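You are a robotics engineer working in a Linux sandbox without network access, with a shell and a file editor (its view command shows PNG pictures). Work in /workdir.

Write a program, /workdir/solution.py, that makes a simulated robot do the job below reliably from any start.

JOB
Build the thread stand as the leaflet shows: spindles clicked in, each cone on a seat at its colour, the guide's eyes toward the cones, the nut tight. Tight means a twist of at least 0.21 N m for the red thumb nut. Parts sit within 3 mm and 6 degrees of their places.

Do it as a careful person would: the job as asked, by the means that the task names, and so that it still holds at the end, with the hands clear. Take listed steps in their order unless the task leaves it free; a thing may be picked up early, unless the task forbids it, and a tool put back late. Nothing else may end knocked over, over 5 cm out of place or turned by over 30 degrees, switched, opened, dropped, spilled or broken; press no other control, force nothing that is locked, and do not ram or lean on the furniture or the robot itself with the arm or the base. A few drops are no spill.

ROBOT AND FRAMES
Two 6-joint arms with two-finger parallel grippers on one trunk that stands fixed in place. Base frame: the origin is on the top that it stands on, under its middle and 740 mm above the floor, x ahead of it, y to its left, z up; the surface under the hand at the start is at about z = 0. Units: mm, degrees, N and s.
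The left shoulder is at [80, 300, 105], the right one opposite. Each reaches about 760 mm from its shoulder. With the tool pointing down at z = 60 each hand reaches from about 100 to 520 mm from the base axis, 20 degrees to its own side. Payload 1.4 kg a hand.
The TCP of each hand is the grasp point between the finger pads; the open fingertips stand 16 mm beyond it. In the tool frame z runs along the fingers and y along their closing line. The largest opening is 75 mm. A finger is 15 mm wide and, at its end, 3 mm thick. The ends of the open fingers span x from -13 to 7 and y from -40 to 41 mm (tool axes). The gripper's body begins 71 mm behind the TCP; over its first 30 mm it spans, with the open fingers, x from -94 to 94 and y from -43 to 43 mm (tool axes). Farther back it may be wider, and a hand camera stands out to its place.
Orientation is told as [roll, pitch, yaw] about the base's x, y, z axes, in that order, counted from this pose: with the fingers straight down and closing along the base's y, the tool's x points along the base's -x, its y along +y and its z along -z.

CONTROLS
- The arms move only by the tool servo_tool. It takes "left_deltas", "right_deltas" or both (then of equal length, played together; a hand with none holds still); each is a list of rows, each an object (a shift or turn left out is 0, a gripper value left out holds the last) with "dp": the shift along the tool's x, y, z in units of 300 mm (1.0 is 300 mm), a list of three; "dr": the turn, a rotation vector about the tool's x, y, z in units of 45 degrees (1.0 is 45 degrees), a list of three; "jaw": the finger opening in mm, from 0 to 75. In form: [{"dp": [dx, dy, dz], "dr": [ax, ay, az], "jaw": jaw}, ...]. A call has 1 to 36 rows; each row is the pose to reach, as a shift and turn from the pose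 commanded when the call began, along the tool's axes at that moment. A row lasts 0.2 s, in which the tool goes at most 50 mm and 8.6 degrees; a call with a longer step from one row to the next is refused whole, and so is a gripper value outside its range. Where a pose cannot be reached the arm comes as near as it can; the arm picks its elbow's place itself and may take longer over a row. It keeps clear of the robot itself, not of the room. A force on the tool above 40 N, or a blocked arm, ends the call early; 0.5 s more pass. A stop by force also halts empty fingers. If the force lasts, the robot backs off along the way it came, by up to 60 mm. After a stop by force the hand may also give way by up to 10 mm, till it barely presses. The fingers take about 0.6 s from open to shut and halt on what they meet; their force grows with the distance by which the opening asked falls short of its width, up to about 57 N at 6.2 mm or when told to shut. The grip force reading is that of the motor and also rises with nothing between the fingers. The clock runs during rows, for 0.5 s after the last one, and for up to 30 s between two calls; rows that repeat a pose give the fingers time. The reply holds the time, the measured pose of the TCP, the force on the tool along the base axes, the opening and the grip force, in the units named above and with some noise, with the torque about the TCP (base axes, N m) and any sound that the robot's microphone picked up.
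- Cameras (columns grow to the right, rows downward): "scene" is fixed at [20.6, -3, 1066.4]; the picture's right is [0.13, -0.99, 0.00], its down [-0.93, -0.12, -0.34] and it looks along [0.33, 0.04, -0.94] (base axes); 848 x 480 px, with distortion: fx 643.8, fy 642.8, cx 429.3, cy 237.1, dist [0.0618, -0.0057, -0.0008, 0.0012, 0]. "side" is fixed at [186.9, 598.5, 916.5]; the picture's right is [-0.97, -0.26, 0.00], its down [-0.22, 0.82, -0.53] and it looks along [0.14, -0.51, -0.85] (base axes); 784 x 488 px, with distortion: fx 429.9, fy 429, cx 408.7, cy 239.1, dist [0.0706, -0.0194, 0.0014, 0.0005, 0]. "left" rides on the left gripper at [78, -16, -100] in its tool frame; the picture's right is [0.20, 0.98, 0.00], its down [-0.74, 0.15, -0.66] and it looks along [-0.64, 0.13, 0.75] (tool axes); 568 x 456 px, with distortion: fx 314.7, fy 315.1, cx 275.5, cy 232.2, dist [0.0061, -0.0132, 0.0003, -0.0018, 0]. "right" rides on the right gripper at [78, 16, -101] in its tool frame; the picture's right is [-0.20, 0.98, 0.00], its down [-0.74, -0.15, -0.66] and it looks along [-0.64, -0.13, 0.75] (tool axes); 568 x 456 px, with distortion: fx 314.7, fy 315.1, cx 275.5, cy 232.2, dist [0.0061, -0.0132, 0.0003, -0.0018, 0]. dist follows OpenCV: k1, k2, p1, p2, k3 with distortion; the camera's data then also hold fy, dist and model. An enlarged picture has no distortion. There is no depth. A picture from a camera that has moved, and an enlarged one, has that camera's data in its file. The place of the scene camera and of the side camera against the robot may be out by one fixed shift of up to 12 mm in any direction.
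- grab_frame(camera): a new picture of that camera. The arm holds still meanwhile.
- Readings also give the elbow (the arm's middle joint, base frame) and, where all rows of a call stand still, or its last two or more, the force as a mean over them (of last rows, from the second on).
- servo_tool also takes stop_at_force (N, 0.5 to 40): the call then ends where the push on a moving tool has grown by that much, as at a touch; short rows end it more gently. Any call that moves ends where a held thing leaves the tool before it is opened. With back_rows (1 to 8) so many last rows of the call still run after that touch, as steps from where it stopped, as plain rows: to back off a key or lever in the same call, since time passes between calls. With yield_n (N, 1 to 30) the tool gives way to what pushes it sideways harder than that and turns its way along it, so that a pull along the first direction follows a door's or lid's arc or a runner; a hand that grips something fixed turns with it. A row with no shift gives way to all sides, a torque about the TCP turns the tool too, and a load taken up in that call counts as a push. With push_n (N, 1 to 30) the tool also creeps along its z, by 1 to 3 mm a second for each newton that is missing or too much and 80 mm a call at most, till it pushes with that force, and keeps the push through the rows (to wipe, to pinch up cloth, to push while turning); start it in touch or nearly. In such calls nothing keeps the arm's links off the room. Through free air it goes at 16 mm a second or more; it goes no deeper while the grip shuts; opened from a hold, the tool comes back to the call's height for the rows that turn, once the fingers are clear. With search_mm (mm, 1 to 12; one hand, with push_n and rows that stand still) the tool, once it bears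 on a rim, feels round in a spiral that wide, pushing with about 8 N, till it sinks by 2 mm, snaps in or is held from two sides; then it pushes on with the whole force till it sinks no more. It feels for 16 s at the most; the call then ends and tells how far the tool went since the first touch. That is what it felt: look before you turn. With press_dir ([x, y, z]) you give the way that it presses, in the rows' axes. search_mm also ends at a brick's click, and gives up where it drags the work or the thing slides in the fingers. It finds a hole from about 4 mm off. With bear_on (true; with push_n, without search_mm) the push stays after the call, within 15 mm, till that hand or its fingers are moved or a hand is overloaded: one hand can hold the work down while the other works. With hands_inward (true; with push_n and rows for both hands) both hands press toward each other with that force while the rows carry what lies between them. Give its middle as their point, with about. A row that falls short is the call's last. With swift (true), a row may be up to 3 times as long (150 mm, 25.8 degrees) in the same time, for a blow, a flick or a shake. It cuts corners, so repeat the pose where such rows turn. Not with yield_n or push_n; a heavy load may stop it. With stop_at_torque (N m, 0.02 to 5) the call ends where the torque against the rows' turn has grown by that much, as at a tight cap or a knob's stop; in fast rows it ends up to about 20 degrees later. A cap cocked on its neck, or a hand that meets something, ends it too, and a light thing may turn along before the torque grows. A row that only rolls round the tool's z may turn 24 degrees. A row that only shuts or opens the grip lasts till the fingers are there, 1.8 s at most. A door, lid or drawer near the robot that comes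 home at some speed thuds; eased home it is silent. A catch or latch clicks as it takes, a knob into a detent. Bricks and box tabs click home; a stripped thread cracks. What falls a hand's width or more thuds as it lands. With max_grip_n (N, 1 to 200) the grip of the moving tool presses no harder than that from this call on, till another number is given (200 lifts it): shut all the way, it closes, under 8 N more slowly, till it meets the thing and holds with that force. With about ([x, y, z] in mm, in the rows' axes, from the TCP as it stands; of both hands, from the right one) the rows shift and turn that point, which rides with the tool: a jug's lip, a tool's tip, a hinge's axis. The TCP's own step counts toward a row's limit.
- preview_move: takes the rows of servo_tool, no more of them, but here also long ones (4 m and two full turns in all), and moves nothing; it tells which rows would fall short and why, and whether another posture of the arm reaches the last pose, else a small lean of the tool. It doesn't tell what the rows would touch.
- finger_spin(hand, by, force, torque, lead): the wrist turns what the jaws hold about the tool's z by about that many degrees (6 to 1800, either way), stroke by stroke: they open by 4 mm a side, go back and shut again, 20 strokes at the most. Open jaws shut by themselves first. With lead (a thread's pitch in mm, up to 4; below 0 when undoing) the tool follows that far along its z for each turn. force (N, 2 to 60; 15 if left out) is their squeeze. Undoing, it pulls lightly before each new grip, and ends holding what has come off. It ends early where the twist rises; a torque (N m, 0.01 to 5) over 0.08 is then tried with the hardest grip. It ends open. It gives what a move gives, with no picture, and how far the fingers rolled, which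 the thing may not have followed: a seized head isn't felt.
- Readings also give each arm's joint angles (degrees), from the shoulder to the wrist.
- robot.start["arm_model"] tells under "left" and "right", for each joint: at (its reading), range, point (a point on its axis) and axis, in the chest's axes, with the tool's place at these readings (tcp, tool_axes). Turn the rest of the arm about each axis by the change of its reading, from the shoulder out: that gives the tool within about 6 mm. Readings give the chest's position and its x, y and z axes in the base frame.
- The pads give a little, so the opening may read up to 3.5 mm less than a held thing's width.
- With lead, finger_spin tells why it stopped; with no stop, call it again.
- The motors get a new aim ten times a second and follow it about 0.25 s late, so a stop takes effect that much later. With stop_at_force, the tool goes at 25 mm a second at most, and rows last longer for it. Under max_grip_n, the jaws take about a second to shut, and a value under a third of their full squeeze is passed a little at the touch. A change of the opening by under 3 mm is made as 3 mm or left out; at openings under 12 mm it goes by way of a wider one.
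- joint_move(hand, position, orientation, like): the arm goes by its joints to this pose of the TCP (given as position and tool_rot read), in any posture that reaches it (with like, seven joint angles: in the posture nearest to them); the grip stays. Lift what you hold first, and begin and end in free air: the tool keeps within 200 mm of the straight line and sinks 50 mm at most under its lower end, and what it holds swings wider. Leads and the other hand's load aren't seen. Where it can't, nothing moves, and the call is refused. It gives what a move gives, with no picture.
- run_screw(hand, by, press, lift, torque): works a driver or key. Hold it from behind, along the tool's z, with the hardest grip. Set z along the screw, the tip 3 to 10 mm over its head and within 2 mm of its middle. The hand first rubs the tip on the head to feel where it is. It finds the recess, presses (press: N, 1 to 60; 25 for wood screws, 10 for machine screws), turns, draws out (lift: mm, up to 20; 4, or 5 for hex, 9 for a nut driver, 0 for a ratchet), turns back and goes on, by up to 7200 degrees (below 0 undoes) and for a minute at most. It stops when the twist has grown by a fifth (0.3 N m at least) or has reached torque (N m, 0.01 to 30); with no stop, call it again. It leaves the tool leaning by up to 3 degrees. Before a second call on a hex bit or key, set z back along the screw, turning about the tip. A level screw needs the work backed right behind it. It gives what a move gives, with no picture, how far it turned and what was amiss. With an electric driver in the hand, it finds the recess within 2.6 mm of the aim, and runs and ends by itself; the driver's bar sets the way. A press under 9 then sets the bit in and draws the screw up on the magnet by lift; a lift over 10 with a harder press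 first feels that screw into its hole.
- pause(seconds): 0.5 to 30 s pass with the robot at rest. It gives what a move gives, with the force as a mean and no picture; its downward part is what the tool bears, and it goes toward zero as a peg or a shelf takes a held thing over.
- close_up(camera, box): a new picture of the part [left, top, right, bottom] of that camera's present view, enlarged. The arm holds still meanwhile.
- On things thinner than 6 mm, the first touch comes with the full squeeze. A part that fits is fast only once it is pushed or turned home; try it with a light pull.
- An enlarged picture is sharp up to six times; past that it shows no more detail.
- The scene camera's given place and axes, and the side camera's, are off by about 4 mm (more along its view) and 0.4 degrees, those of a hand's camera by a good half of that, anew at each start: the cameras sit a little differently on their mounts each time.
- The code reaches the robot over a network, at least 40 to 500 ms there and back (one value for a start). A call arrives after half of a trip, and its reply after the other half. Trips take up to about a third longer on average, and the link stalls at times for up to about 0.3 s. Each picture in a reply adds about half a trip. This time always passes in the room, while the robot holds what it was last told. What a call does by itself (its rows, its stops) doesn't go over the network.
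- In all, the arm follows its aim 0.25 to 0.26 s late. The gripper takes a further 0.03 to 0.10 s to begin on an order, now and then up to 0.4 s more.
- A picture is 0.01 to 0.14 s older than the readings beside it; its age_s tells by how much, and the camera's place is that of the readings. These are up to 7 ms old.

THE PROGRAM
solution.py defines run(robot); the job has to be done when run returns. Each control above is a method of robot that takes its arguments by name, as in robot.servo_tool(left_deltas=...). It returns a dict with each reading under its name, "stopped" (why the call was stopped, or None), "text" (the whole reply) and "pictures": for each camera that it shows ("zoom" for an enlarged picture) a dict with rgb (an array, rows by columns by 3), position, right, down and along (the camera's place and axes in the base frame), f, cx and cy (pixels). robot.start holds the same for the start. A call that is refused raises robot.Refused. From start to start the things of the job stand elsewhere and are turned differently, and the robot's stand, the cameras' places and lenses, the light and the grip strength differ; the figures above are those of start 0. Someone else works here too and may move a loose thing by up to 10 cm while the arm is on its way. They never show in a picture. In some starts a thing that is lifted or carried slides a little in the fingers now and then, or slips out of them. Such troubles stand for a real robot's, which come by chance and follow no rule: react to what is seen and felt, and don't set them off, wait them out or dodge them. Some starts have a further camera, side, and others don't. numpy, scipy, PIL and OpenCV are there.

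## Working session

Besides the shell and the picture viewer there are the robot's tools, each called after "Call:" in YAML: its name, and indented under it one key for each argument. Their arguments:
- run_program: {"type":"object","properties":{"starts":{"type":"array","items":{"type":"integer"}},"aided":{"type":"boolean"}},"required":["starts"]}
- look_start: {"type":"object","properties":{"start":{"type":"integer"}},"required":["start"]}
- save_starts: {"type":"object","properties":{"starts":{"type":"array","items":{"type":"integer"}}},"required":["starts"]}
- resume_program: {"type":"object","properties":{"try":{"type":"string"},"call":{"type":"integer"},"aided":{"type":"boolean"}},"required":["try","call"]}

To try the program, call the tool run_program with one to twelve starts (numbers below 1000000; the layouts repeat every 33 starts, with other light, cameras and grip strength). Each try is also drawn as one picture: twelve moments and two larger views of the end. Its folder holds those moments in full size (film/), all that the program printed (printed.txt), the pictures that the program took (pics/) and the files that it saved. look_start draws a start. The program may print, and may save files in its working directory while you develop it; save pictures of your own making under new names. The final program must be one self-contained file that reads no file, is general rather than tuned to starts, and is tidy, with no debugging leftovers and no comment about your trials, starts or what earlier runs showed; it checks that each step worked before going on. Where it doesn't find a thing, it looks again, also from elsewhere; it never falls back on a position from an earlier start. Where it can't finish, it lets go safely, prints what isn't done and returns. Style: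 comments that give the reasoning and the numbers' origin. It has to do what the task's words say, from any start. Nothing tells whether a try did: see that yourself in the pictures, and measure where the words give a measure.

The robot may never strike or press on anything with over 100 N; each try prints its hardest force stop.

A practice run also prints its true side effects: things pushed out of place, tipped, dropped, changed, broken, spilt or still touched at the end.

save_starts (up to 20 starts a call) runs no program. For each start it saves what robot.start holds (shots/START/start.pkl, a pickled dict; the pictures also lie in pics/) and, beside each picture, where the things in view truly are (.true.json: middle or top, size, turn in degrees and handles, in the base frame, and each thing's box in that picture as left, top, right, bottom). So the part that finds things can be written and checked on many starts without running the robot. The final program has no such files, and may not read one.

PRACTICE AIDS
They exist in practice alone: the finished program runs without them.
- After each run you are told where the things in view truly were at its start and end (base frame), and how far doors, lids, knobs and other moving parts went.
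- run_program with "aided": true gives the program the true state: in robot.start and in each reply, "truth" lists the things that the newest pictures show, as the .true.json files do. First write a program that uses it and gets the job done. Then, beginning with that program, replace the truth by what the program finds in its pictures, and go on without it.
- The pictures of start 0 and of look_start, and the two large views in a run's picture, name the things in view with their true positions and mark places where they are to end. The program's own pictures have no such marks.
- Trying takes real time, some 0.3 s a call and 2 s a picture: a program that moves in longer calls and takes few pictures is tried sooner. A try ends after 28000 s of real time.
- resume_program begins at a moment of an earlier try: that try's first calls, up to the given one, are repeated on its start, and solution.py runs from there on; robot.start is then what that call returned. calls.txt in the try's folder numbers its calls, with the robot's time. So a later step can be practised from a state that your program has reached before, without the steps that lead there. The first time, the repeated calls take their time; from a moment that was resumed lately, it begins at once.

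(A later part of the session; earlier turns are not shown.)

```bash
cd /workdir; wc -l src/*
```

```text
   159 src/10_geometry.py
   211 src/20_shapes.py
   230 src/30_vision.py
    74 src/40_arm.py
   175 src/45_armclass.py
   223 src/50_cell.py
   239 src/55_finding.py
    76 src/60_calibrate.py
   380 src/70_handling.py
   140 src/80_fitting.py
   126 src/85_nut.py
    71 src/88_mending.py
   152 src/90_job.py
  2256 total
```

```bash
cd /workdir; cat src/70_handling.py
```

```text
# ----------------------------------------------------------------------------------------------
# Handling. A grip is the tool's pose in the part's frame. The hand comes and goes along its own
# axis, which keeps the part in its camera's view, and it lifts and lowers straight up and down.
# ----------------------------------------------------------------------------------------------
Grip = collections.namedtuple("Grip", "cost pose width roll", defaults=[np.eye(4)])
Kind = collections.namedtuple("Kind", "grips turns force")
Move = collections.namedtuple("Move", "cost arm grip spin")
GAPE = 17  # the fingers open this much wider than the part


def upright_grip(height, tilt, pad=0.0):
    """The part's axis passes between the pads at this height, pad mm beyond the TCP."""
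    return shift(0, 0, height) @ tool_turn(0, tilt * DEG) @ shift(0, 0, -pad)


def tip_grip(tilt):
    """For flat parts: the fingertips' lowest corner stays 2 mm above the part's underside."""
    return upright_grip(2 + 6 * np.cos(tilt * DEG) + 6.5 * abs(np.sin(tilt * DEG)), tilt, 9)


def bar_grips(places, rolls, width, depth):
    """At places between the eyes, from the sides that the rolls turn upward. The hand's camera
    would meet the bar at a tilt of 45 degrees."""
    return [Grip(abs(t - 10) / 30 + abs(x) / 60, shift(x, 0, 5.8) @ turn(0, roll * DEG) @ turn(2, flip)
                 @ shift(0, 0, -depth / 2) @ tip_grip(t), width)
            for t in (10, 25, -15, 35, 41) for x in places for roll in rolls for flip in (0, np.pi)]


# Grips come with a cost. The wrist cannot point the tool straight down above z = 180, so tall
# work needs a tilt. At 10 degrees the wrist lies over the TCP, which suits a hard push. The mast
# is taken as low as the gripper's body allows, so that the camera sees its foot. Cones and seats
# are hollow, so they get a light grip.
KINDS = {
    SPINDLE: Kind([Grip(abs(t - 10) / 15, upright_grip(78, t), 10)
                   for t in (10, 20, 0, 30, 40, 50, 60)], ROUND, 60),
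    SEAT: Kind([Grip(abs(t - 10) / 25, upright_grip(20, t, 6), 25)
                for t in (10, 20, 0, 30, 40, -15, -30, 55)], ROUND, 25),
    CONE: Kind([Grip(abs(t - 25) / 30, upright_grip(72, t, 4), 40)
                for t in (25, 15, 35, 45, 0, 55, -15, -30)], ROUND, 18),
    MAST: Kind([Grip(abs(t - 20) / 20, upright_grip(max(MAST_TOP - 67 / np.cos(t * DEG), 100), t, 5), 14)
                for t in (20, 10, 30, 40, 0, 50, 60)], SQUARE, 60),
    BAR: Kind(bar_grips((-20, 20), (0, 180), 20, 12) + bar_grips((-108, -34, 34, 108), (90, -90), 12, 20),
              KEYED, 60),
    NUT: Kind([Grip(0, shift(0, 0, 2) @ tip_grip(t), 30) for t in (26, 32, 38, 43, 10, -15)], ROUND, 40),
}


def strain(q):
    """A straight wrist is the most exact, and postures near a limit leave no room to correct."""
    slack = joint_room(q).min(-1)
    return np.where(slack > 3, ((q[..., 4] / 0.7) ** 2 + (q[..., 5] / 1.8) ** 2).mean(-1)
                    + np.maximum(10 - slack, 0) / 7, np.inf)


def approaches(arm, tools, rise):
    """For each tool pose five postures: coming up to it, at it, and rising from it by some mm."""
    return arm.joints_for(np.stack([tools @ shift(0, 0, -40), tools @ shift(0, 0, -20), tools,
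                                    shift(UP * rise / 2) @ tools, shift(UP * rise) @ tools], 1))


def stance(cell, arm, width, tools, rise, around):
    """Of several tool poses, the one that is best to come to, to leave, and to rise from by so
    many mm: its cost and its index."""
    q = approaches(arm, tools, rise)
    lowest = apply(tools, hand_shape(width + GAPE).corners)[..., 2].min(1)
    costs, best = np.where(lowest > 0.5, strain(q), np.inf), (np.inf, None)
    for k in np.argsort(costs):
        if costs[k] >= best[0]:
            break
        gap = min(cell.room(arm, q[k, :3], width + GAPE, around).min(),
                  cell.room(arm, q[k, 3:], width, around).min())
        cost = costs[k] + (max(15 - gap, 0) / 6) ** 2
        if gap > 2.5 and cost < best[0]:
            best = (cost, k)
    return best


def stroke_span(cell, arm, grip, goal, around):
    """The widest span of headings (degrees, low to high) through which a grip can turn the nut."""
    headings = np.arange(0, 360, 5)
    q = arm.joints_for(np.stack([goal @ shift(0, 0, h) @ turn(2, headings * DEG) @ grip.pose for h in (1, 9)], 1))
    free = joint_room(q).min(1) > 4
    if free.any():
        free[free] = cell.room(arm, q[free, 0], grip.width + 14, around) > 2.5
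    # Two rounds, as a span may pass zero.
    runs = [list(run) for is_free, run in itertools.groupby(range(2 * len(free)), lambda k: free[k % len(free)])
            if is_free]
    widest = max(runs, key=len, default=[0])
    return 5 * widest[0], 5 * widest[-1]


def stances(cell, part, T, rise, around, choices=None):
    """For each arm and grip that can have the part at T: the cost, and how the grip is turned
    about the part's axis. Choices are pairs of an arm and a grip's number."""
    kind, found = KINDS[part.shape], {}
    for arm, n in itertools.product(cell.arms, range(len(kind.grips))) if choices is None else choices:
        grip, turns, cost = kind.grips[n], kind.turns, 0
        if part.shape is NUT and T[2, 3] > SHOULDER:
            # On the stud the nut also needs room for long strokes. It goes on in their middle.
            low, high = stroke_span(cell, arm, grip, T, around)
            turns, cost = turn(2, [(low + high) / 2 * DEG]), 300 / (high - low) - 3 if high - low >= 30 else np.inf
        if cost < np.inf:
            more, k = stance(cell, arm, grip.width, T @ turns @ grip.pose, rise, around)
            if more < np.inf:
                found[arm, n] = (cost + more + grip.cost / 2, turns[k])
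    return found


def best_move(part, starts, ends):
    """The cheapest move from stances at a start to stances at an end. A round or square part may
    arrive spun about its own axis."""
    moves = [Move(np.inf, None, None, None)]
    for (arm, n), (cost, spin) in ends.items():
        if (arm, n) in starts:
            grip, (more, first) = KINDS[part.shape].grips[n], starts[arm, n]
            moves.append(Move(cost + more, arm, grip._replace(pose=first @ grip.pose), spin @ inv(first)))
    return min(moves, key=lambda move: move.cost)


def plan(cell, part, goal, rise, around=None):
    """The best arm and grip to take the part to a goal pose that is entered from rise mm above."""
    around = cell.standing(part) if around is None else around
    starts = stances(cell, part, part.T, 30, around)
    return best_move(part, starts, stances(cell, part, goal, rise, around, starts))


def free_spots(cell, part, around):
    """Places on the table with room round them, those within easy reach first."""
    spots = np.array([(x, y, 10.0) for x in range(150, 520, 30) for y in range(-540, 541, 30)])
    gaps = np.min([thing.shape.gap(apply(inv(thing.T), spots))
                   for thing in [*around, *cell.fixtures[1:], *(arm.body()[-1] for arm in cell.arms)]], 0)
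    reaches = np.array([np.linalg.norm(spots - arm.foot[:3, 3], axis=1) for arm in cell.arms])
    costs = (np.abs(reaches - 330).min(0) + np.abs(reaches - 330).mean(0)) / 100 - np.minimum(gaps, 120) / 40
    chosen = []
    for k in np.argsort(costs):
        if gaps[k] > part.size() / 2 + 15 and all(np.linalg.norm(spots[k] - spot) > 55 for spot in chosen):
            chosen.append(spots[k])
    return [spot * (1, 1, 0) for spot in chosen]


def plan_relay(cell, part, goal, rise, later=None):
    """A move to a spot on the table from which the part can go on to its goal, once things stand
    as they will later. Returns the cost of both moves, the first move and the part's pose there."""
    around = cell.standing(part)
    later = around if later is None else later
    starts, ends = stances(cell, part, part.T, 30, around), stances(cell, part, goal, rise, later)
    best = (np.inf, None, None)
    for tried, spot in enumerate(free_spots(cell, part, around + later)[:40] if starts and ends else ()):
        T = shift(spot)
        onward = best_move(part, stances(cell, part, T, 30, later, ends), ends)
        if onward.cost < best[0]:
            move = best_move(part, starts, stances(cell, part, T, 30, around, starts))
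            if move.cost + onward.cost < best[0]:
                best = (move.cost + onward.cost, move, T)
        if tried >= 8 and best[0] < np.inf:
            break
    return best


def bar_moves(cell, bar, T, rise, leans=(0,)):
    """The best moves of each arm for the bar at T. At the end of its reach a hand may lean across
    the bar; shutting then rolls the bar up onto an edge."""
    moves = []
    for arm in cell.arms:
        found = []
        for grip, lean in itertools.product(KINDS[BAR].grips, leans):
            rise_of_middle = T[2, :3] * grip.width / 2 * abs(np.sin(lean * DEG))
            roll = shift(rise_of_middle + 5.8 * UP) @ turn(0, lean * DEG) @ shift(-5.8 * UP)
            cost = stance(cell, arm, grip.width, (T @ roll @ grip.pose)[None], rise, cell.standing(bar))[0]
            found.append(Move(grip.cost + abs(lean) / 5 + cost, arm, grip._replace(roll=roll), KEYED[0]))
        moves += sorted((move for move in found if move.cost < np.inf), key=lambda move: move.cost)[:12]
    return moves


def meeting(cell, part, give, take):
    """Where in the air one hand can pass the part to the other: the cost and the part's pose."""
    count, around = 6000, cell.standing(part)
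    poses = np.tile(np.eye(4), (count, 1, 1))
    poses[:, :3, :3] = Rotation.from_quat(cell.random.normal(size=(count, 4))).as_matrix()
    poses[:, :3, 3] = cell.random.uniform((220, -180, 200), (480, 180, 380), (count, 3))
    ways = [move.arm.joints_for(np.stack([poses @ move.grip.pose @ shift(0, 0, -back) for back in (0, 40, 80)], 1))
            for move in (give, take)]
    # Held level, the part does not tend to swing round between the pads.
    costs = strain(ways[0]) + strain(ways[1]) + 2 * poses[:, 2, 0] ** 2
    for k in np.argsort(costs)[:25]:
        if costs[k] == np.inf:
            break
        bodies = [move.arm.body(way[k, 0], move.grip.width + GAPE) for move, way in zip((give, take), ways)]
        gaps = [cell.room(give.arm, ways[0][k], give.grip.width + GAPE, around + bodies[1]),
                cell.room(take.arm, ways[1][k], take.grip.width + GAPE, around + bodies[0]),
                clearance([part.at(poses[k:k + 1])], around + cell.fixtures + bodies[0][3:] + bodies[1][3:]) - 15]
        if np.concatenate(gaps).min() > 15:
            return costs[k], poses[k]
    return np.inf, None


def plan_bar(cell, bar, goal, rise):
    """The grip that can lift the bar is seldom one that can reach the mast's top, so the bar may
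    change hands once or twice. Returns the moves and the poses at which it does."""
    chains = []
    for first, last in itertools.product(bar_moves(cell, bar, bar.T, 40, (0, -10, 10, -20, 20)),
                                         bar_moves(cell, bar, goal, rise)):
        if first.arm is not last.arm:
            chains.append([first, last])
        elif first.grip.pose is last.grip.pose:
            chains.append([first._replace(cost=first.cost + last.cost)])
        else:
            chains += [[first, Move(grip.cost, cell.other(first.arm), grip, KEYED[0]), last]
                       for grip in KINDS[BAR].grips if grip.width == 12 and grip.cost < 1.2]
    costs = [sum(move.cost + 2 for move in chain) if all(
        abs(a.grip.pose[0, 3] - b.grip.pose[0, 3]) > 40 for a, b in zip(chain, chain[1:])) else np.inf
             for chain in chains]
    best, known = (np.inf, None, None), {}
    for k in np.argsort(costs):
        if costs[k] + len(chains[k]) > best[0] or costs[k] == np.inf or len(known) > 60:
            break
        meetings = []
        for a, b in zip(chains[k], chains[k][1:]):
            key = frozenset((move.arm, id(move.grip.pose)) for move in (a, b))
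            known[key] = known.get(key) or meeting(cell, bar, a, b)
            meetings.append(known[key])
        cost = costs[k] + sum(cost for cost, _ in meetings) / 2
        if cost < best[0]:
            best = (cost, chains[k], [T for _, T in meetings])
    return best


def free_length(arm, T, way, longest):
    """How far, up to longest mm, the tool can go from T along a direction."""
    lengths = np.arange(0, longest + 1, 5)
    poses = np.array([shift(way * length) @ T for length in lengths])
    blocked = np.flatnonzero(joint_room(arm.joints_for(poses)) < 2)
    return lengths[max(blocked[0] - 1, 0)] if len(blocked) else lengths[-1]


def clear_of(part, T):
    """How far back along its axis the tool must be for even shut fingers to clear the part."""
    backs = np.arange(10, 130, 5)
    hands = Thing("hand", hand_shape(0), np.array([T @ shift(0, 0, -back) for back in backs]))
    return backs[np.argmax(clearance([hands], [part]) > 8)]


def loose_in_hand(part, tool):
    """Between flat pads a part can slide and swing, but hardly leave their plane."""
    lever = np.eye(6)
    lever[3:, :3] = np.cross(np.eye(3), part.T[:3, 3] - tool[:3, 3]).T
    return lever @ spread(tool, (0.7, 2, 1), (2, 0.8, 2)) @ lever.T


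def landmark(cell, target, *without):
    """A target as a fit may move it, and the other things. The mast has play in its socket. The
    base lies flat, and the spindles that have clicked in are one with it."""
    if target.shape is MAST:
        return target.at(target.T, spread(target.T, (1, 1, 1.5), (2, 2, 1))), cell.standing(target, *without)
    fast = [thing for thing in cell.standing(*without) if thing.shape is SPINDLE and thing.site]
    shape = Assembly([(BASE, KEYED[0]), *((SPINDLE, thing.site.pose) for thing in fast)])
    return (Thing(target.name, shape, target.T, spread(target.T, (0.3, 0.3, 0.5), (2.5, 2.5, 1.5))),
            cell.standing(target, *fast, *without))


def swings(arm, degrees):
    """Turns of the held part about the fingers' closing line, up to so many degrees either way."""
    step = min(200 / arm.held.size(), 2)
    ticks = np.arange(-(degrees // step), degrees // step + 1) * step
    return inv(arm.in_hand) @ turn(1, ticks * DEG) @ arm.in_hand


def inspect(cell, arm, part, reach):
    """Measures a part that the hand is about to take, with that hand's camera."""
    view = cell.view(arm, part.middle(), min(0.8 * part.size(), 200) + 2 * reach + 20)
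    seen, others, giver = part.at(part.T), cell.standing(part), cell.other(arm)
    if giver.held is part:
        sweep([view], seen, swings(giver, reach), 4, 1, others, across_sight(view, part.middle()))
        seen.cov = loose_in_hand(part, giver.tcp()) + spread(seen.T, [0.3] * 3, [2] * 3)
    else:
        sweep([view], seen, KEYED, reach, 1.5, others)
        # Its height is free by 1.5 mm, to take up what the arm's model misses here.
        seen.cov = spread(seen.T, (0.4, 0.4, 0.01 if KINDS[part.shape].turns is ROUND else 3), (5, 5, 1.5))
    fit([view], [seen], 2.5, others, {seen: seen.T if giver.held is part else part.T})
    note("inspect", [view], [seen], twist_between(part.T, seen.T))
    if seen.support < 0.55 or seen.seen < 25:
        raise Lost(part, "is not where it was")
    part.T = seen.T
    if giver.held is part:
        giver.in_hand = inv(giver.tcp()) @ part.T


def take_hold(cell, arm, part, grip):
    """Comes up to the part, looking as it comes, and shuts the fingers on it."""
    G = grip.roll @ grip.pose
    T = part.T @ G
    near = clear_of(part, T)
    far = free_length(arm, T, -T[:3, 2], near + 40)
    cell.travel(arm, arm.joints_for(T @ shift(0, 0, -far)), grip.width + GAPE)
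    inspect(cell, arm, part, 12)
    if far > near + 10:
        arm.glide(part.T @ G @ shift(0, 0, -near))
        inspect(cell, arm, part, 4)
    T = part.T @ G
    arm.glide(T, 12)
    arm.settle(T, 1.0)
    note("at grip", twist_between(T, arm.tcp()))
    arm.jaws(0, 6, max_grip_n=KINDS[part.shape].force)
    note("shut", arm.reading("gripper_width"), arm.reading("gripper_force"), twist_between(T, arm.tcp()))
    # The pads give, so the opening may read 3.5 mm under the part's width.
    if not grip.width - 5 < arm.reading("gripper_width") < grip.width + 3:
        arm.jaws(grip.width + GAPE)
        arm.glide(T @ shift(0, 0, -far))
        raise Lost(part, "was missed by the fingers")
    # Shutting squares the part between the pads, so only a miss within their plane remains.
    miss = twist_between(np.eye(4), inv(arm.tcp()) @ T) * (0, 1, 0, 1, 0, 1)
    arm.held, arm.in_hand, arm.hold = part, nudged(np.eye(4), miss) @ inv(grip.pose), arm.reading("gripper_width")


def pick(cell, part, move):
    arm = move.arm
    take_hold(cell, arm, part, move.grip)
    arm.glide(shift(UP * free_length(arm, arm.tcp(), UP, 60)) @ arm.tcp(), 12)
    note("lifted", arm.reading("gripper_width"), arm.reading("contact_force"))


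def draw_back(arm, part):
    T = arm.tcp()
    arm.glide(T @ shift(0, 0, -free_length(arm, T, -T[:3, 2], clear_of(part, T) + 15)), 15)


def let_go(cell, arm):
    """Takes the strain out of the arm, so that it does not spring, then opens and draws back."""
    part = arm.held
    arm.ramp([arm.q])
    arm.jaws(arm.reading("gripper_width") + GAPE)
    arm.held = None
    draw_back(arm, part)


def hand_over(cell, part, move, T):
    """The other arm brings the part to the pose T, and this move's arm takes it there."""
    giver = cell.other(move.arm)
    cell.travel(giver, giver.joints_for(T @ inv(giver.in_hand)))
    take_hold(cell, move.arm, part, move.grip)
    let_go(cell, giver)
    cell.park(giver)


def watch(cell, arm, point):
    """Brings the other arm's camera to see the point from the side of this arm's camera."""
    watcher = cell.other(arm)
    sight = (arm.tcp() @ arm.lens_mount())[:3, 3] - point
    postures = cell.outlooks(watcher, point, (200, 520), (12, 50))
    across = (watcher.frames(postures)[-1] @ watcher.lens_mount())[:, :3, 3] - point
    alike = np.abs(unit(across[:, :2]) @ unit(sight[:2]))
    costs = 4 * alike ** 2 + np.linalg.norm(across, axis=1) / 100
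    points = point + np.array(list(itertools.product((-12, 12), (-12, 12), (2, 25))))
    blockers = [*cell.standing(), *arm.body()]
    return [watcher] if cell.go_and_look(watcher, postures, points, blockers, costs, 1.0) else []


def sight_work(cell, eyes, target, point, width, search):
    """Measures the held part and its target in the same pictures. Their distance from each other
    is then exact, whatever the arms' models miss. Returns the target as the first eye has it."""
    arm, (seen, others) = eyes[0], landmark(cell, target)
    part, tool = arm.held, arm.tcp()
    views = [cell.view(eye, point, width) for eye in eyes]
    sweep(views, part, swings(arm, search), search, 1, [seen, *others], tool[:3, [0, 2]].T)
    part.cov = loose_in_hand(part, tool)
    for view in views[1:]:
        # The two arms' models differ by a mm or two, so the second camera is set by what both see.
        view.camera.cov = spread(view.camera.T, [0.15] * 3, [1.5] * 3)
    priors = {t: t.T for t in (part, seen, *(view.camera for view in views))}
    align(views, [part, seen], point, 5, others)
    fit(views, [part, seen], 1.8, others, priors)
    note("work", views, [part, seen], twist_between(tool @ arm.in_hand, part.T), twist_between(target.T, seen.T))
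    if seen.support < 0.55:
        raise Lost(target, "is not where it was")
    if part.support < 0.55:
        raise Trouble(f"the {part.name} does not show clearly in the fingers")
    arm.in_hand = inv(tool) @ part.T
    return seen
```

```bash
cd /workdir; cat src/80_fitting.py src/85_nut.py
```

```text
# ----------------------------------------------------------------------------------------------
# Fitting. A site is a part's final pose in its target's frame, and how deep it goes in.
# ----------------------------------------------------------------------------------------------
Site = collections.namedtuple("Site", "target pose depth")


def tool_for(arm, goal, height):
    """The tool's pose that has the held part so high over its goal."""
    return shift(UP * height) @ goal @ inv(arm.in_hand)


def offset(arm, goal):
    return arm.held.T[:3, 3] - goal[:3, 3]


def push(arm, goal, force, height=None):
    """Presses on the held part's foot with a force (N) while it stands upright over its goal."""
    height = offset(arm, goal)[2] if height is None else height
    arm.ramp([arm.bear(tool_for(arm, goal, height), goal[:3, 3] + UP * height, force)])


def line_up(cell, eyes, site, widths, within):
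    """Brings the part to hang 4 mm over its site. Returns its goal as the carrying arm has it."""
    arm = eyes[0]
    for look, width in enumerate(widths):
        mouth = apply(site.target.T @ site.pose, UP * site.depth)
        seen = sight_work(cell, eyes, site.target, (mouth + arm.held.middle()) / 2 if look == 0 else mouth + 12 * UP,
                          width, 6 if look == 0 else 1.5)
        goal = seen.T @ site.pose
        T = tool_for(arm, goal, site.depth + 4)
        if look == 0:
            arm.glide(T, 10)
        arm.settle(T, within, arm.in_hand[:3, 3])
        note("lined up", twist_between(T @ arm.in_hand, arm.held.T))
    return goal


def enter(arm, goal, rim, deep=5.0, wiggle=0.0):
    """Lowers the part some mm past a rim. If it lands on the rim, it is drawn toward the middle
    under a light push, harder each time and turning some degrees to and fro, till it drops in."""
    arm.glide(tool_for(arm, goal, rim - deep), 3)
    for step in range(9):
        off = offset(arm, goal)
        note("enter", off - UP * rim, arm.reading("contact_force"))
        if off[2] < rim - deep / 2:
            return
        down = 2 + 0.5 * step
        push(arm, goal @ turn(2, wiggle * DEG * (-1) ** step),
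             -down * (UP + min(0.2 * step, 1.2) * unit(off * (1, 1, 0))), off[2] - 1)
    raise Trouble(f"the {arm.held.name} does not go in")


def lower(arm, goal):
    """Slides the part down to its goal, 20 mm at a time, and presses it there lightly."""
    while offset(arm, goal)[2] > 4:
        before = offset(arm, goal)[2]
        arm.glide(tool_for(arm, goal, max(before - 20, 0)), 7)
        note("lower", offset(arm, goal), arm.reading("contact_force"))
        if offset(arm, goal)[2] > before - 2:
            break
    push(arm, goal, -4 * UP)
    note("down", twist_between(goal, arm.held.T), arm.reading("contact_force"))


def click_home(arm, goal):
    """Pushes harder step by step till the click is heard; push fits take up to 25 N."""
    for force in range(10, 38, 4):
        push(arm, goal, -force * UP, 1)
        note("press", force, twist_between(goal, arm.held.T), arm.reading("contact_force"))
        if "heard" in arm.cell.reply["text"]:
            push(arm, goal, -2 * UP, 0)
            return
    push(arm, goal, -2 * UP, 0)
    raise Trouble("the spindle does not click")


def measure(cell, arm, part, site, highest):
    """How a part that has been let go sits in its site, by this arm's camera: its twist from
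    there, and the site's pose as this arm has it. It may sit up to highest mm too high."""
    target, others = landmark(cell, site.target, part)
    goal = target.T @ site.pose
    view = cell.view(arm, apply(goal, UP * min(part.shape.high[2] / 2, 40)), 260 if site.target.shape is BASE else 110)
    seen = part.at(goal)
    align([view], [target], goal[:3, 3], 5, [*others, seen])
    fit([view], [target], 2, [*others, seen])
    goal = target.T @ site.pose
    seen.T = shift(UP * (highest / 2 - 1)) @ goal
    turns = turn(2, np.arange(-10, 11) * DEG) if part.shape is BAR else KEYED
    sweep([view], seen, turns, highest / 2 + 1, 0.5, [*others, target], [UP])
    # What it sits in or on keeps it from straying sideways.
    seen.cov = spread(seen.T, (1.5, 1.5, 3 if part.shape in (MAST, BAR) else 0.01), (0.4, 0.4, 3))
    fit([view], [seen], 2, [*others, target])
    note("measure", [view], [seen, target], twist_between(goal, seen.T))
    if target.support < 0.5 and target.seen > 0:
        raise Lost(site.target, "is not where it was")
    if seen.support < 0.5:
        raise Lost(part, "is not in its place")
    return twist_between(goal, seen.T), goal


def install(cell, arm, site):
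    """Puts the held part into its site, lets go of it and checks that it sits there."""
    part, goal = arm.held, site.target.T @ site.pose
    cell.travel(arm, arm.joints_for(tool_for(arm, goal, site.depth + (8 if part.shape is NUT else 15))))
    # Cones and seats have 3 mm to spare over a spindle's point. The rest need a second camera,
    # and so does a hand so tilted that its own camera misses the base.
    close = part.shape not in (SEAT, CONE)
    blind = lean_of(arm.tcp() @ TOOL_DOWN) > 42 * DEG
    eyes = [arm] + (watch(cell, arm, goal[:3, 3] + UP * site.depth) if close or blind else [])
    goal = line_up(cell, eyes, site, (150, 90) if close else (260,), 0.5 if close else 1.0)
    if part.shape is NUT:
        start_nut(arm, goal, site.depth)
        part.T, part.site = site.target.T @ site.pose, site
        return
    enter(arm, goal, site.depth, 5 if close else 10, 1.5 * close)
    if part.shape is BAR:
        arm.glide(tool_for(arm, goal, 14), 5)
        enter(arm, goal, 11, 5, 2)
    if part.shape is SPINDLE:
        click_home(arm, goal)
    else:
        lower(arm, goal)
    let_go(cell, arm)
    part.T = site.target.T @ site.pose
    miss, _ = measure(cell, arm, part, site, site.depth)
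    part.T = shift(miss[5] * UP) @ part.T
    if miss[5] > 2:
        raise Trouble(f"the {part.name} sits {miss[5]:.0f} mm too high")
    part.site = site


def set_down(cell, arm, goal):
    """Stands the held part on the table."""
    part = arm.held
    cell.travel(arm, arm.joints_for(tool_for(arm, goal, 25)))
    lower(arm, goal)
    let_go(cell, arm)
    part.T = level(*part.T[:2, 3], 0, yaw_of(part.T))


# ----------------------------------------------------------------------------------------------
# The nut. No wrist can point straight down at that height, so the tilted hand swings round the
# stud, stroke by stroke. The thread is right-handed, with a pitch of 1 mm.
# ----------------------------------------------------------------------------------------------
TIGHT = 0.21 + 0.14  # N m: the job's twist, and a margin for what the joints' friction hides


def start_nut(arm, goal, depth):
    """The nut slides 9 mm down the stud before the thread takes it."""
    enter(arm, goal, depth, 9, 10)
    for angle in (10, -10):
        push(arm, goal @ turn(2, angle * DEG), -4 * UP, 6)
    note("nut on", offset(arm, goal))
    arm.ramp([arm.q])
    arm.jaws(44)
    arm.held = None


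class Strokes:
    """An arm's strokes round the stud. Headings are in degrees and fall as the nut goes down."""

    def __init__(self, cell, arm, nut):
        self.cell, self.arm, self.nut = cell, arm, nut
        self.goal = nut.T
        spans = [(stroke_span(cell, arm, grip, self.goal, cell.standing(nut)), grip) for grip in KINDS[NUT].grips]
        (self.low, self.high), self.grip = max(spans, key=lambda entry: entry[0][1] - entry[0][0])
        # An octagon's flats come back every 45 degrees, and longer strokes save little.
        spare = max(self.high - self.low - 90, 0) / 2
        self.low, self.high = self.low + spare, self.high - spare
        self.height = 7.0
        note("strokes", arm.name, self.low, self.high, arm.joints_for(self.tool(self.high)) / DEG)

    def tool(self, heading):
        return self.goal @ shift(0, 0, self.height + 1) @ turn(2, np.multiply(heading, DEG)) @ self.grip.pose

    def heading(self):
        middle = (self.low + self.high) / 2
        return middle + yaw_of(inv(self.tool(middle) @ inv(self.grip.pose)) @ self.arm.tcp() @ inv(self.grip.pose)) / DEG

    def swing(self, heading, jaw, step=8.0, wait=1, **options):
        """Returns the twist (N m) with which the hand then turns the nut down."""
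        start = self.heading()
        headings = np.linspace(start, heading, int(abs(heading - start) / step) + 2)[1:]
        self.arm.follow(self.arm.joints_for(self.tool(headings)), jaw, wait, **options)
        lever = self.goal[:3, 3] + 10 * UP - self.arm.tcp()[:3, 3]
        twist = self.arm.reading("wrist_torque") - np.cross(lever, self.arm.reading("contact_force")) / 1000
        note("swing", self.heading(), jaw, float(twist[2]), self.arm.reading("wrist_torque"), self.arm.reading("contact_force"),
             self.arm.reading("gripper_width"), twist_between(self.tool(self.heading()), self.arm.tcp()))
        return twist[2]

    def look(self):
        """With the fingers open: measures the nut's height, and the stud's place."""
        self.swing((self.low + self.high) / 2, 44)
        miss, self.goal = measure(self.cell, self.arm, self.nut, self.nut.site, 16)
        self.height = max(miss[5], 0)

    def run_down(self):
        """Quick strokes till the nut is nearly down or the twist rises. Returns the free twist."""
        twists = []
        for _ in range(12):
            self.look()
            if self.height < 0.6:
                break
            for _ in range(int(np.clip((self.height - 0.5) * 360 / (self.high - self.low), 1, 10))):
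                self.swing(self.high, 44)
                try:
                    twists.append(self.swing(self.low, 0, max_grip_n=40, stop_at_torque=0.3))
                except Stopped:
                    break
                self.height = max(self.height - (self.high - self.low) / 400, 0)
        else:
            raise Trouble("the nut does not run down the stud")
        return np.median(twists) if twists else 0.1

    def tighten(self, free):
        """Turns on by 8 degrees at a time, till the twist is high enough."""
        for _ in range(int(500 / (self.high - self.low)) + 1):
            self.swing(self.high, 44)
            self.arm.jaws(0, 6, max_grip_n=60)
            for heading in np.arange(self.high - 8, self.low - 1, -8):
                if self.swing(heading, 0, 3, 0) - free >= TIGHT:
                    return
        raise Trouble("the nut does not get tight")

    def square_up(self, bar):
        """Tightening drags the mast and the bar round by their play, 4 degrees each. They are
        turned back with a grip that is too light to undo the nut."""
        for _ in range(4):
            self.arm.ramp([self.arm.q])
            self.arm.jaws(44)
            askew = self.bar_yaw(bar)
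            if abs(askew + 1.5) < 1.5:
                break
            self.arm.jaws(0, 8, max_grip_n=10)
            self.swing(self.heading() - askew - 1, 0, 1.5, 0)
        if abs(askew) > 5:
            raise Trouble("the bar stands askew")

    def bar_yaw(self, bar):
        """The bar's turn against the base, in degrees, by the other arm's camera."""
        cell, watcher, base = self.cell, self.cell.other(self.arm), self.cell.things[0]
        seen = bar.at(bar.site.target.T @ bar.site.pose)
        points = apply(seen.T, [(x, 0, 13) for x in (-150, -100, -50, 50, 100, 150)])
        if cell.sight(watcher, watcher.q, points, []).mean() < 0.6 or watcher.tcp()[2, 3] < 240:
            cell.go_and_look(watcher, cell.outlooks(watcher, seen.middle(), (200, 480), (35, 88)), points, [])
        views, others = [cell.view(watcher), cell.view(self.arm)], cell.standing(bar)
        sweep(views[:1], seen, turn(2, np.arange(-12, 12.1, 0.5) * DEG), 4, 1, others)
        seen.cov = spread(seen.T, (1, 1, 3), (2, 2, 1.5))
        fit(views[:1], [seen], 2.5, others)
        note("bar yaw", views, [seen], float(wrap(yaw_of(seen.T) - yaw_of(base.T)) / DEG))
        if seen.support < 0.5:
            raise Trouble("the bar does not show clearly")
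        bar.T = bar.site.target.T @ bar.site.pose @ turn(2, wrap(yaw_of(seen.T) - yaw_of(base.T)))
        return wrap(yaw_of(seen.T) - yaw_of(base.T)) / DEG


def screw_down(cell, arm, nut, bar):
    strokes = Strokes(cell, arm, nut)
    strokes.tighten(strokes.run_down())
    strokes.square_up(bar)
    strokes.look()
    if strokes.height > 1.5:
        raise Trouble("the nut is stuck above the bar")
    draw_back(arm, nut)
```

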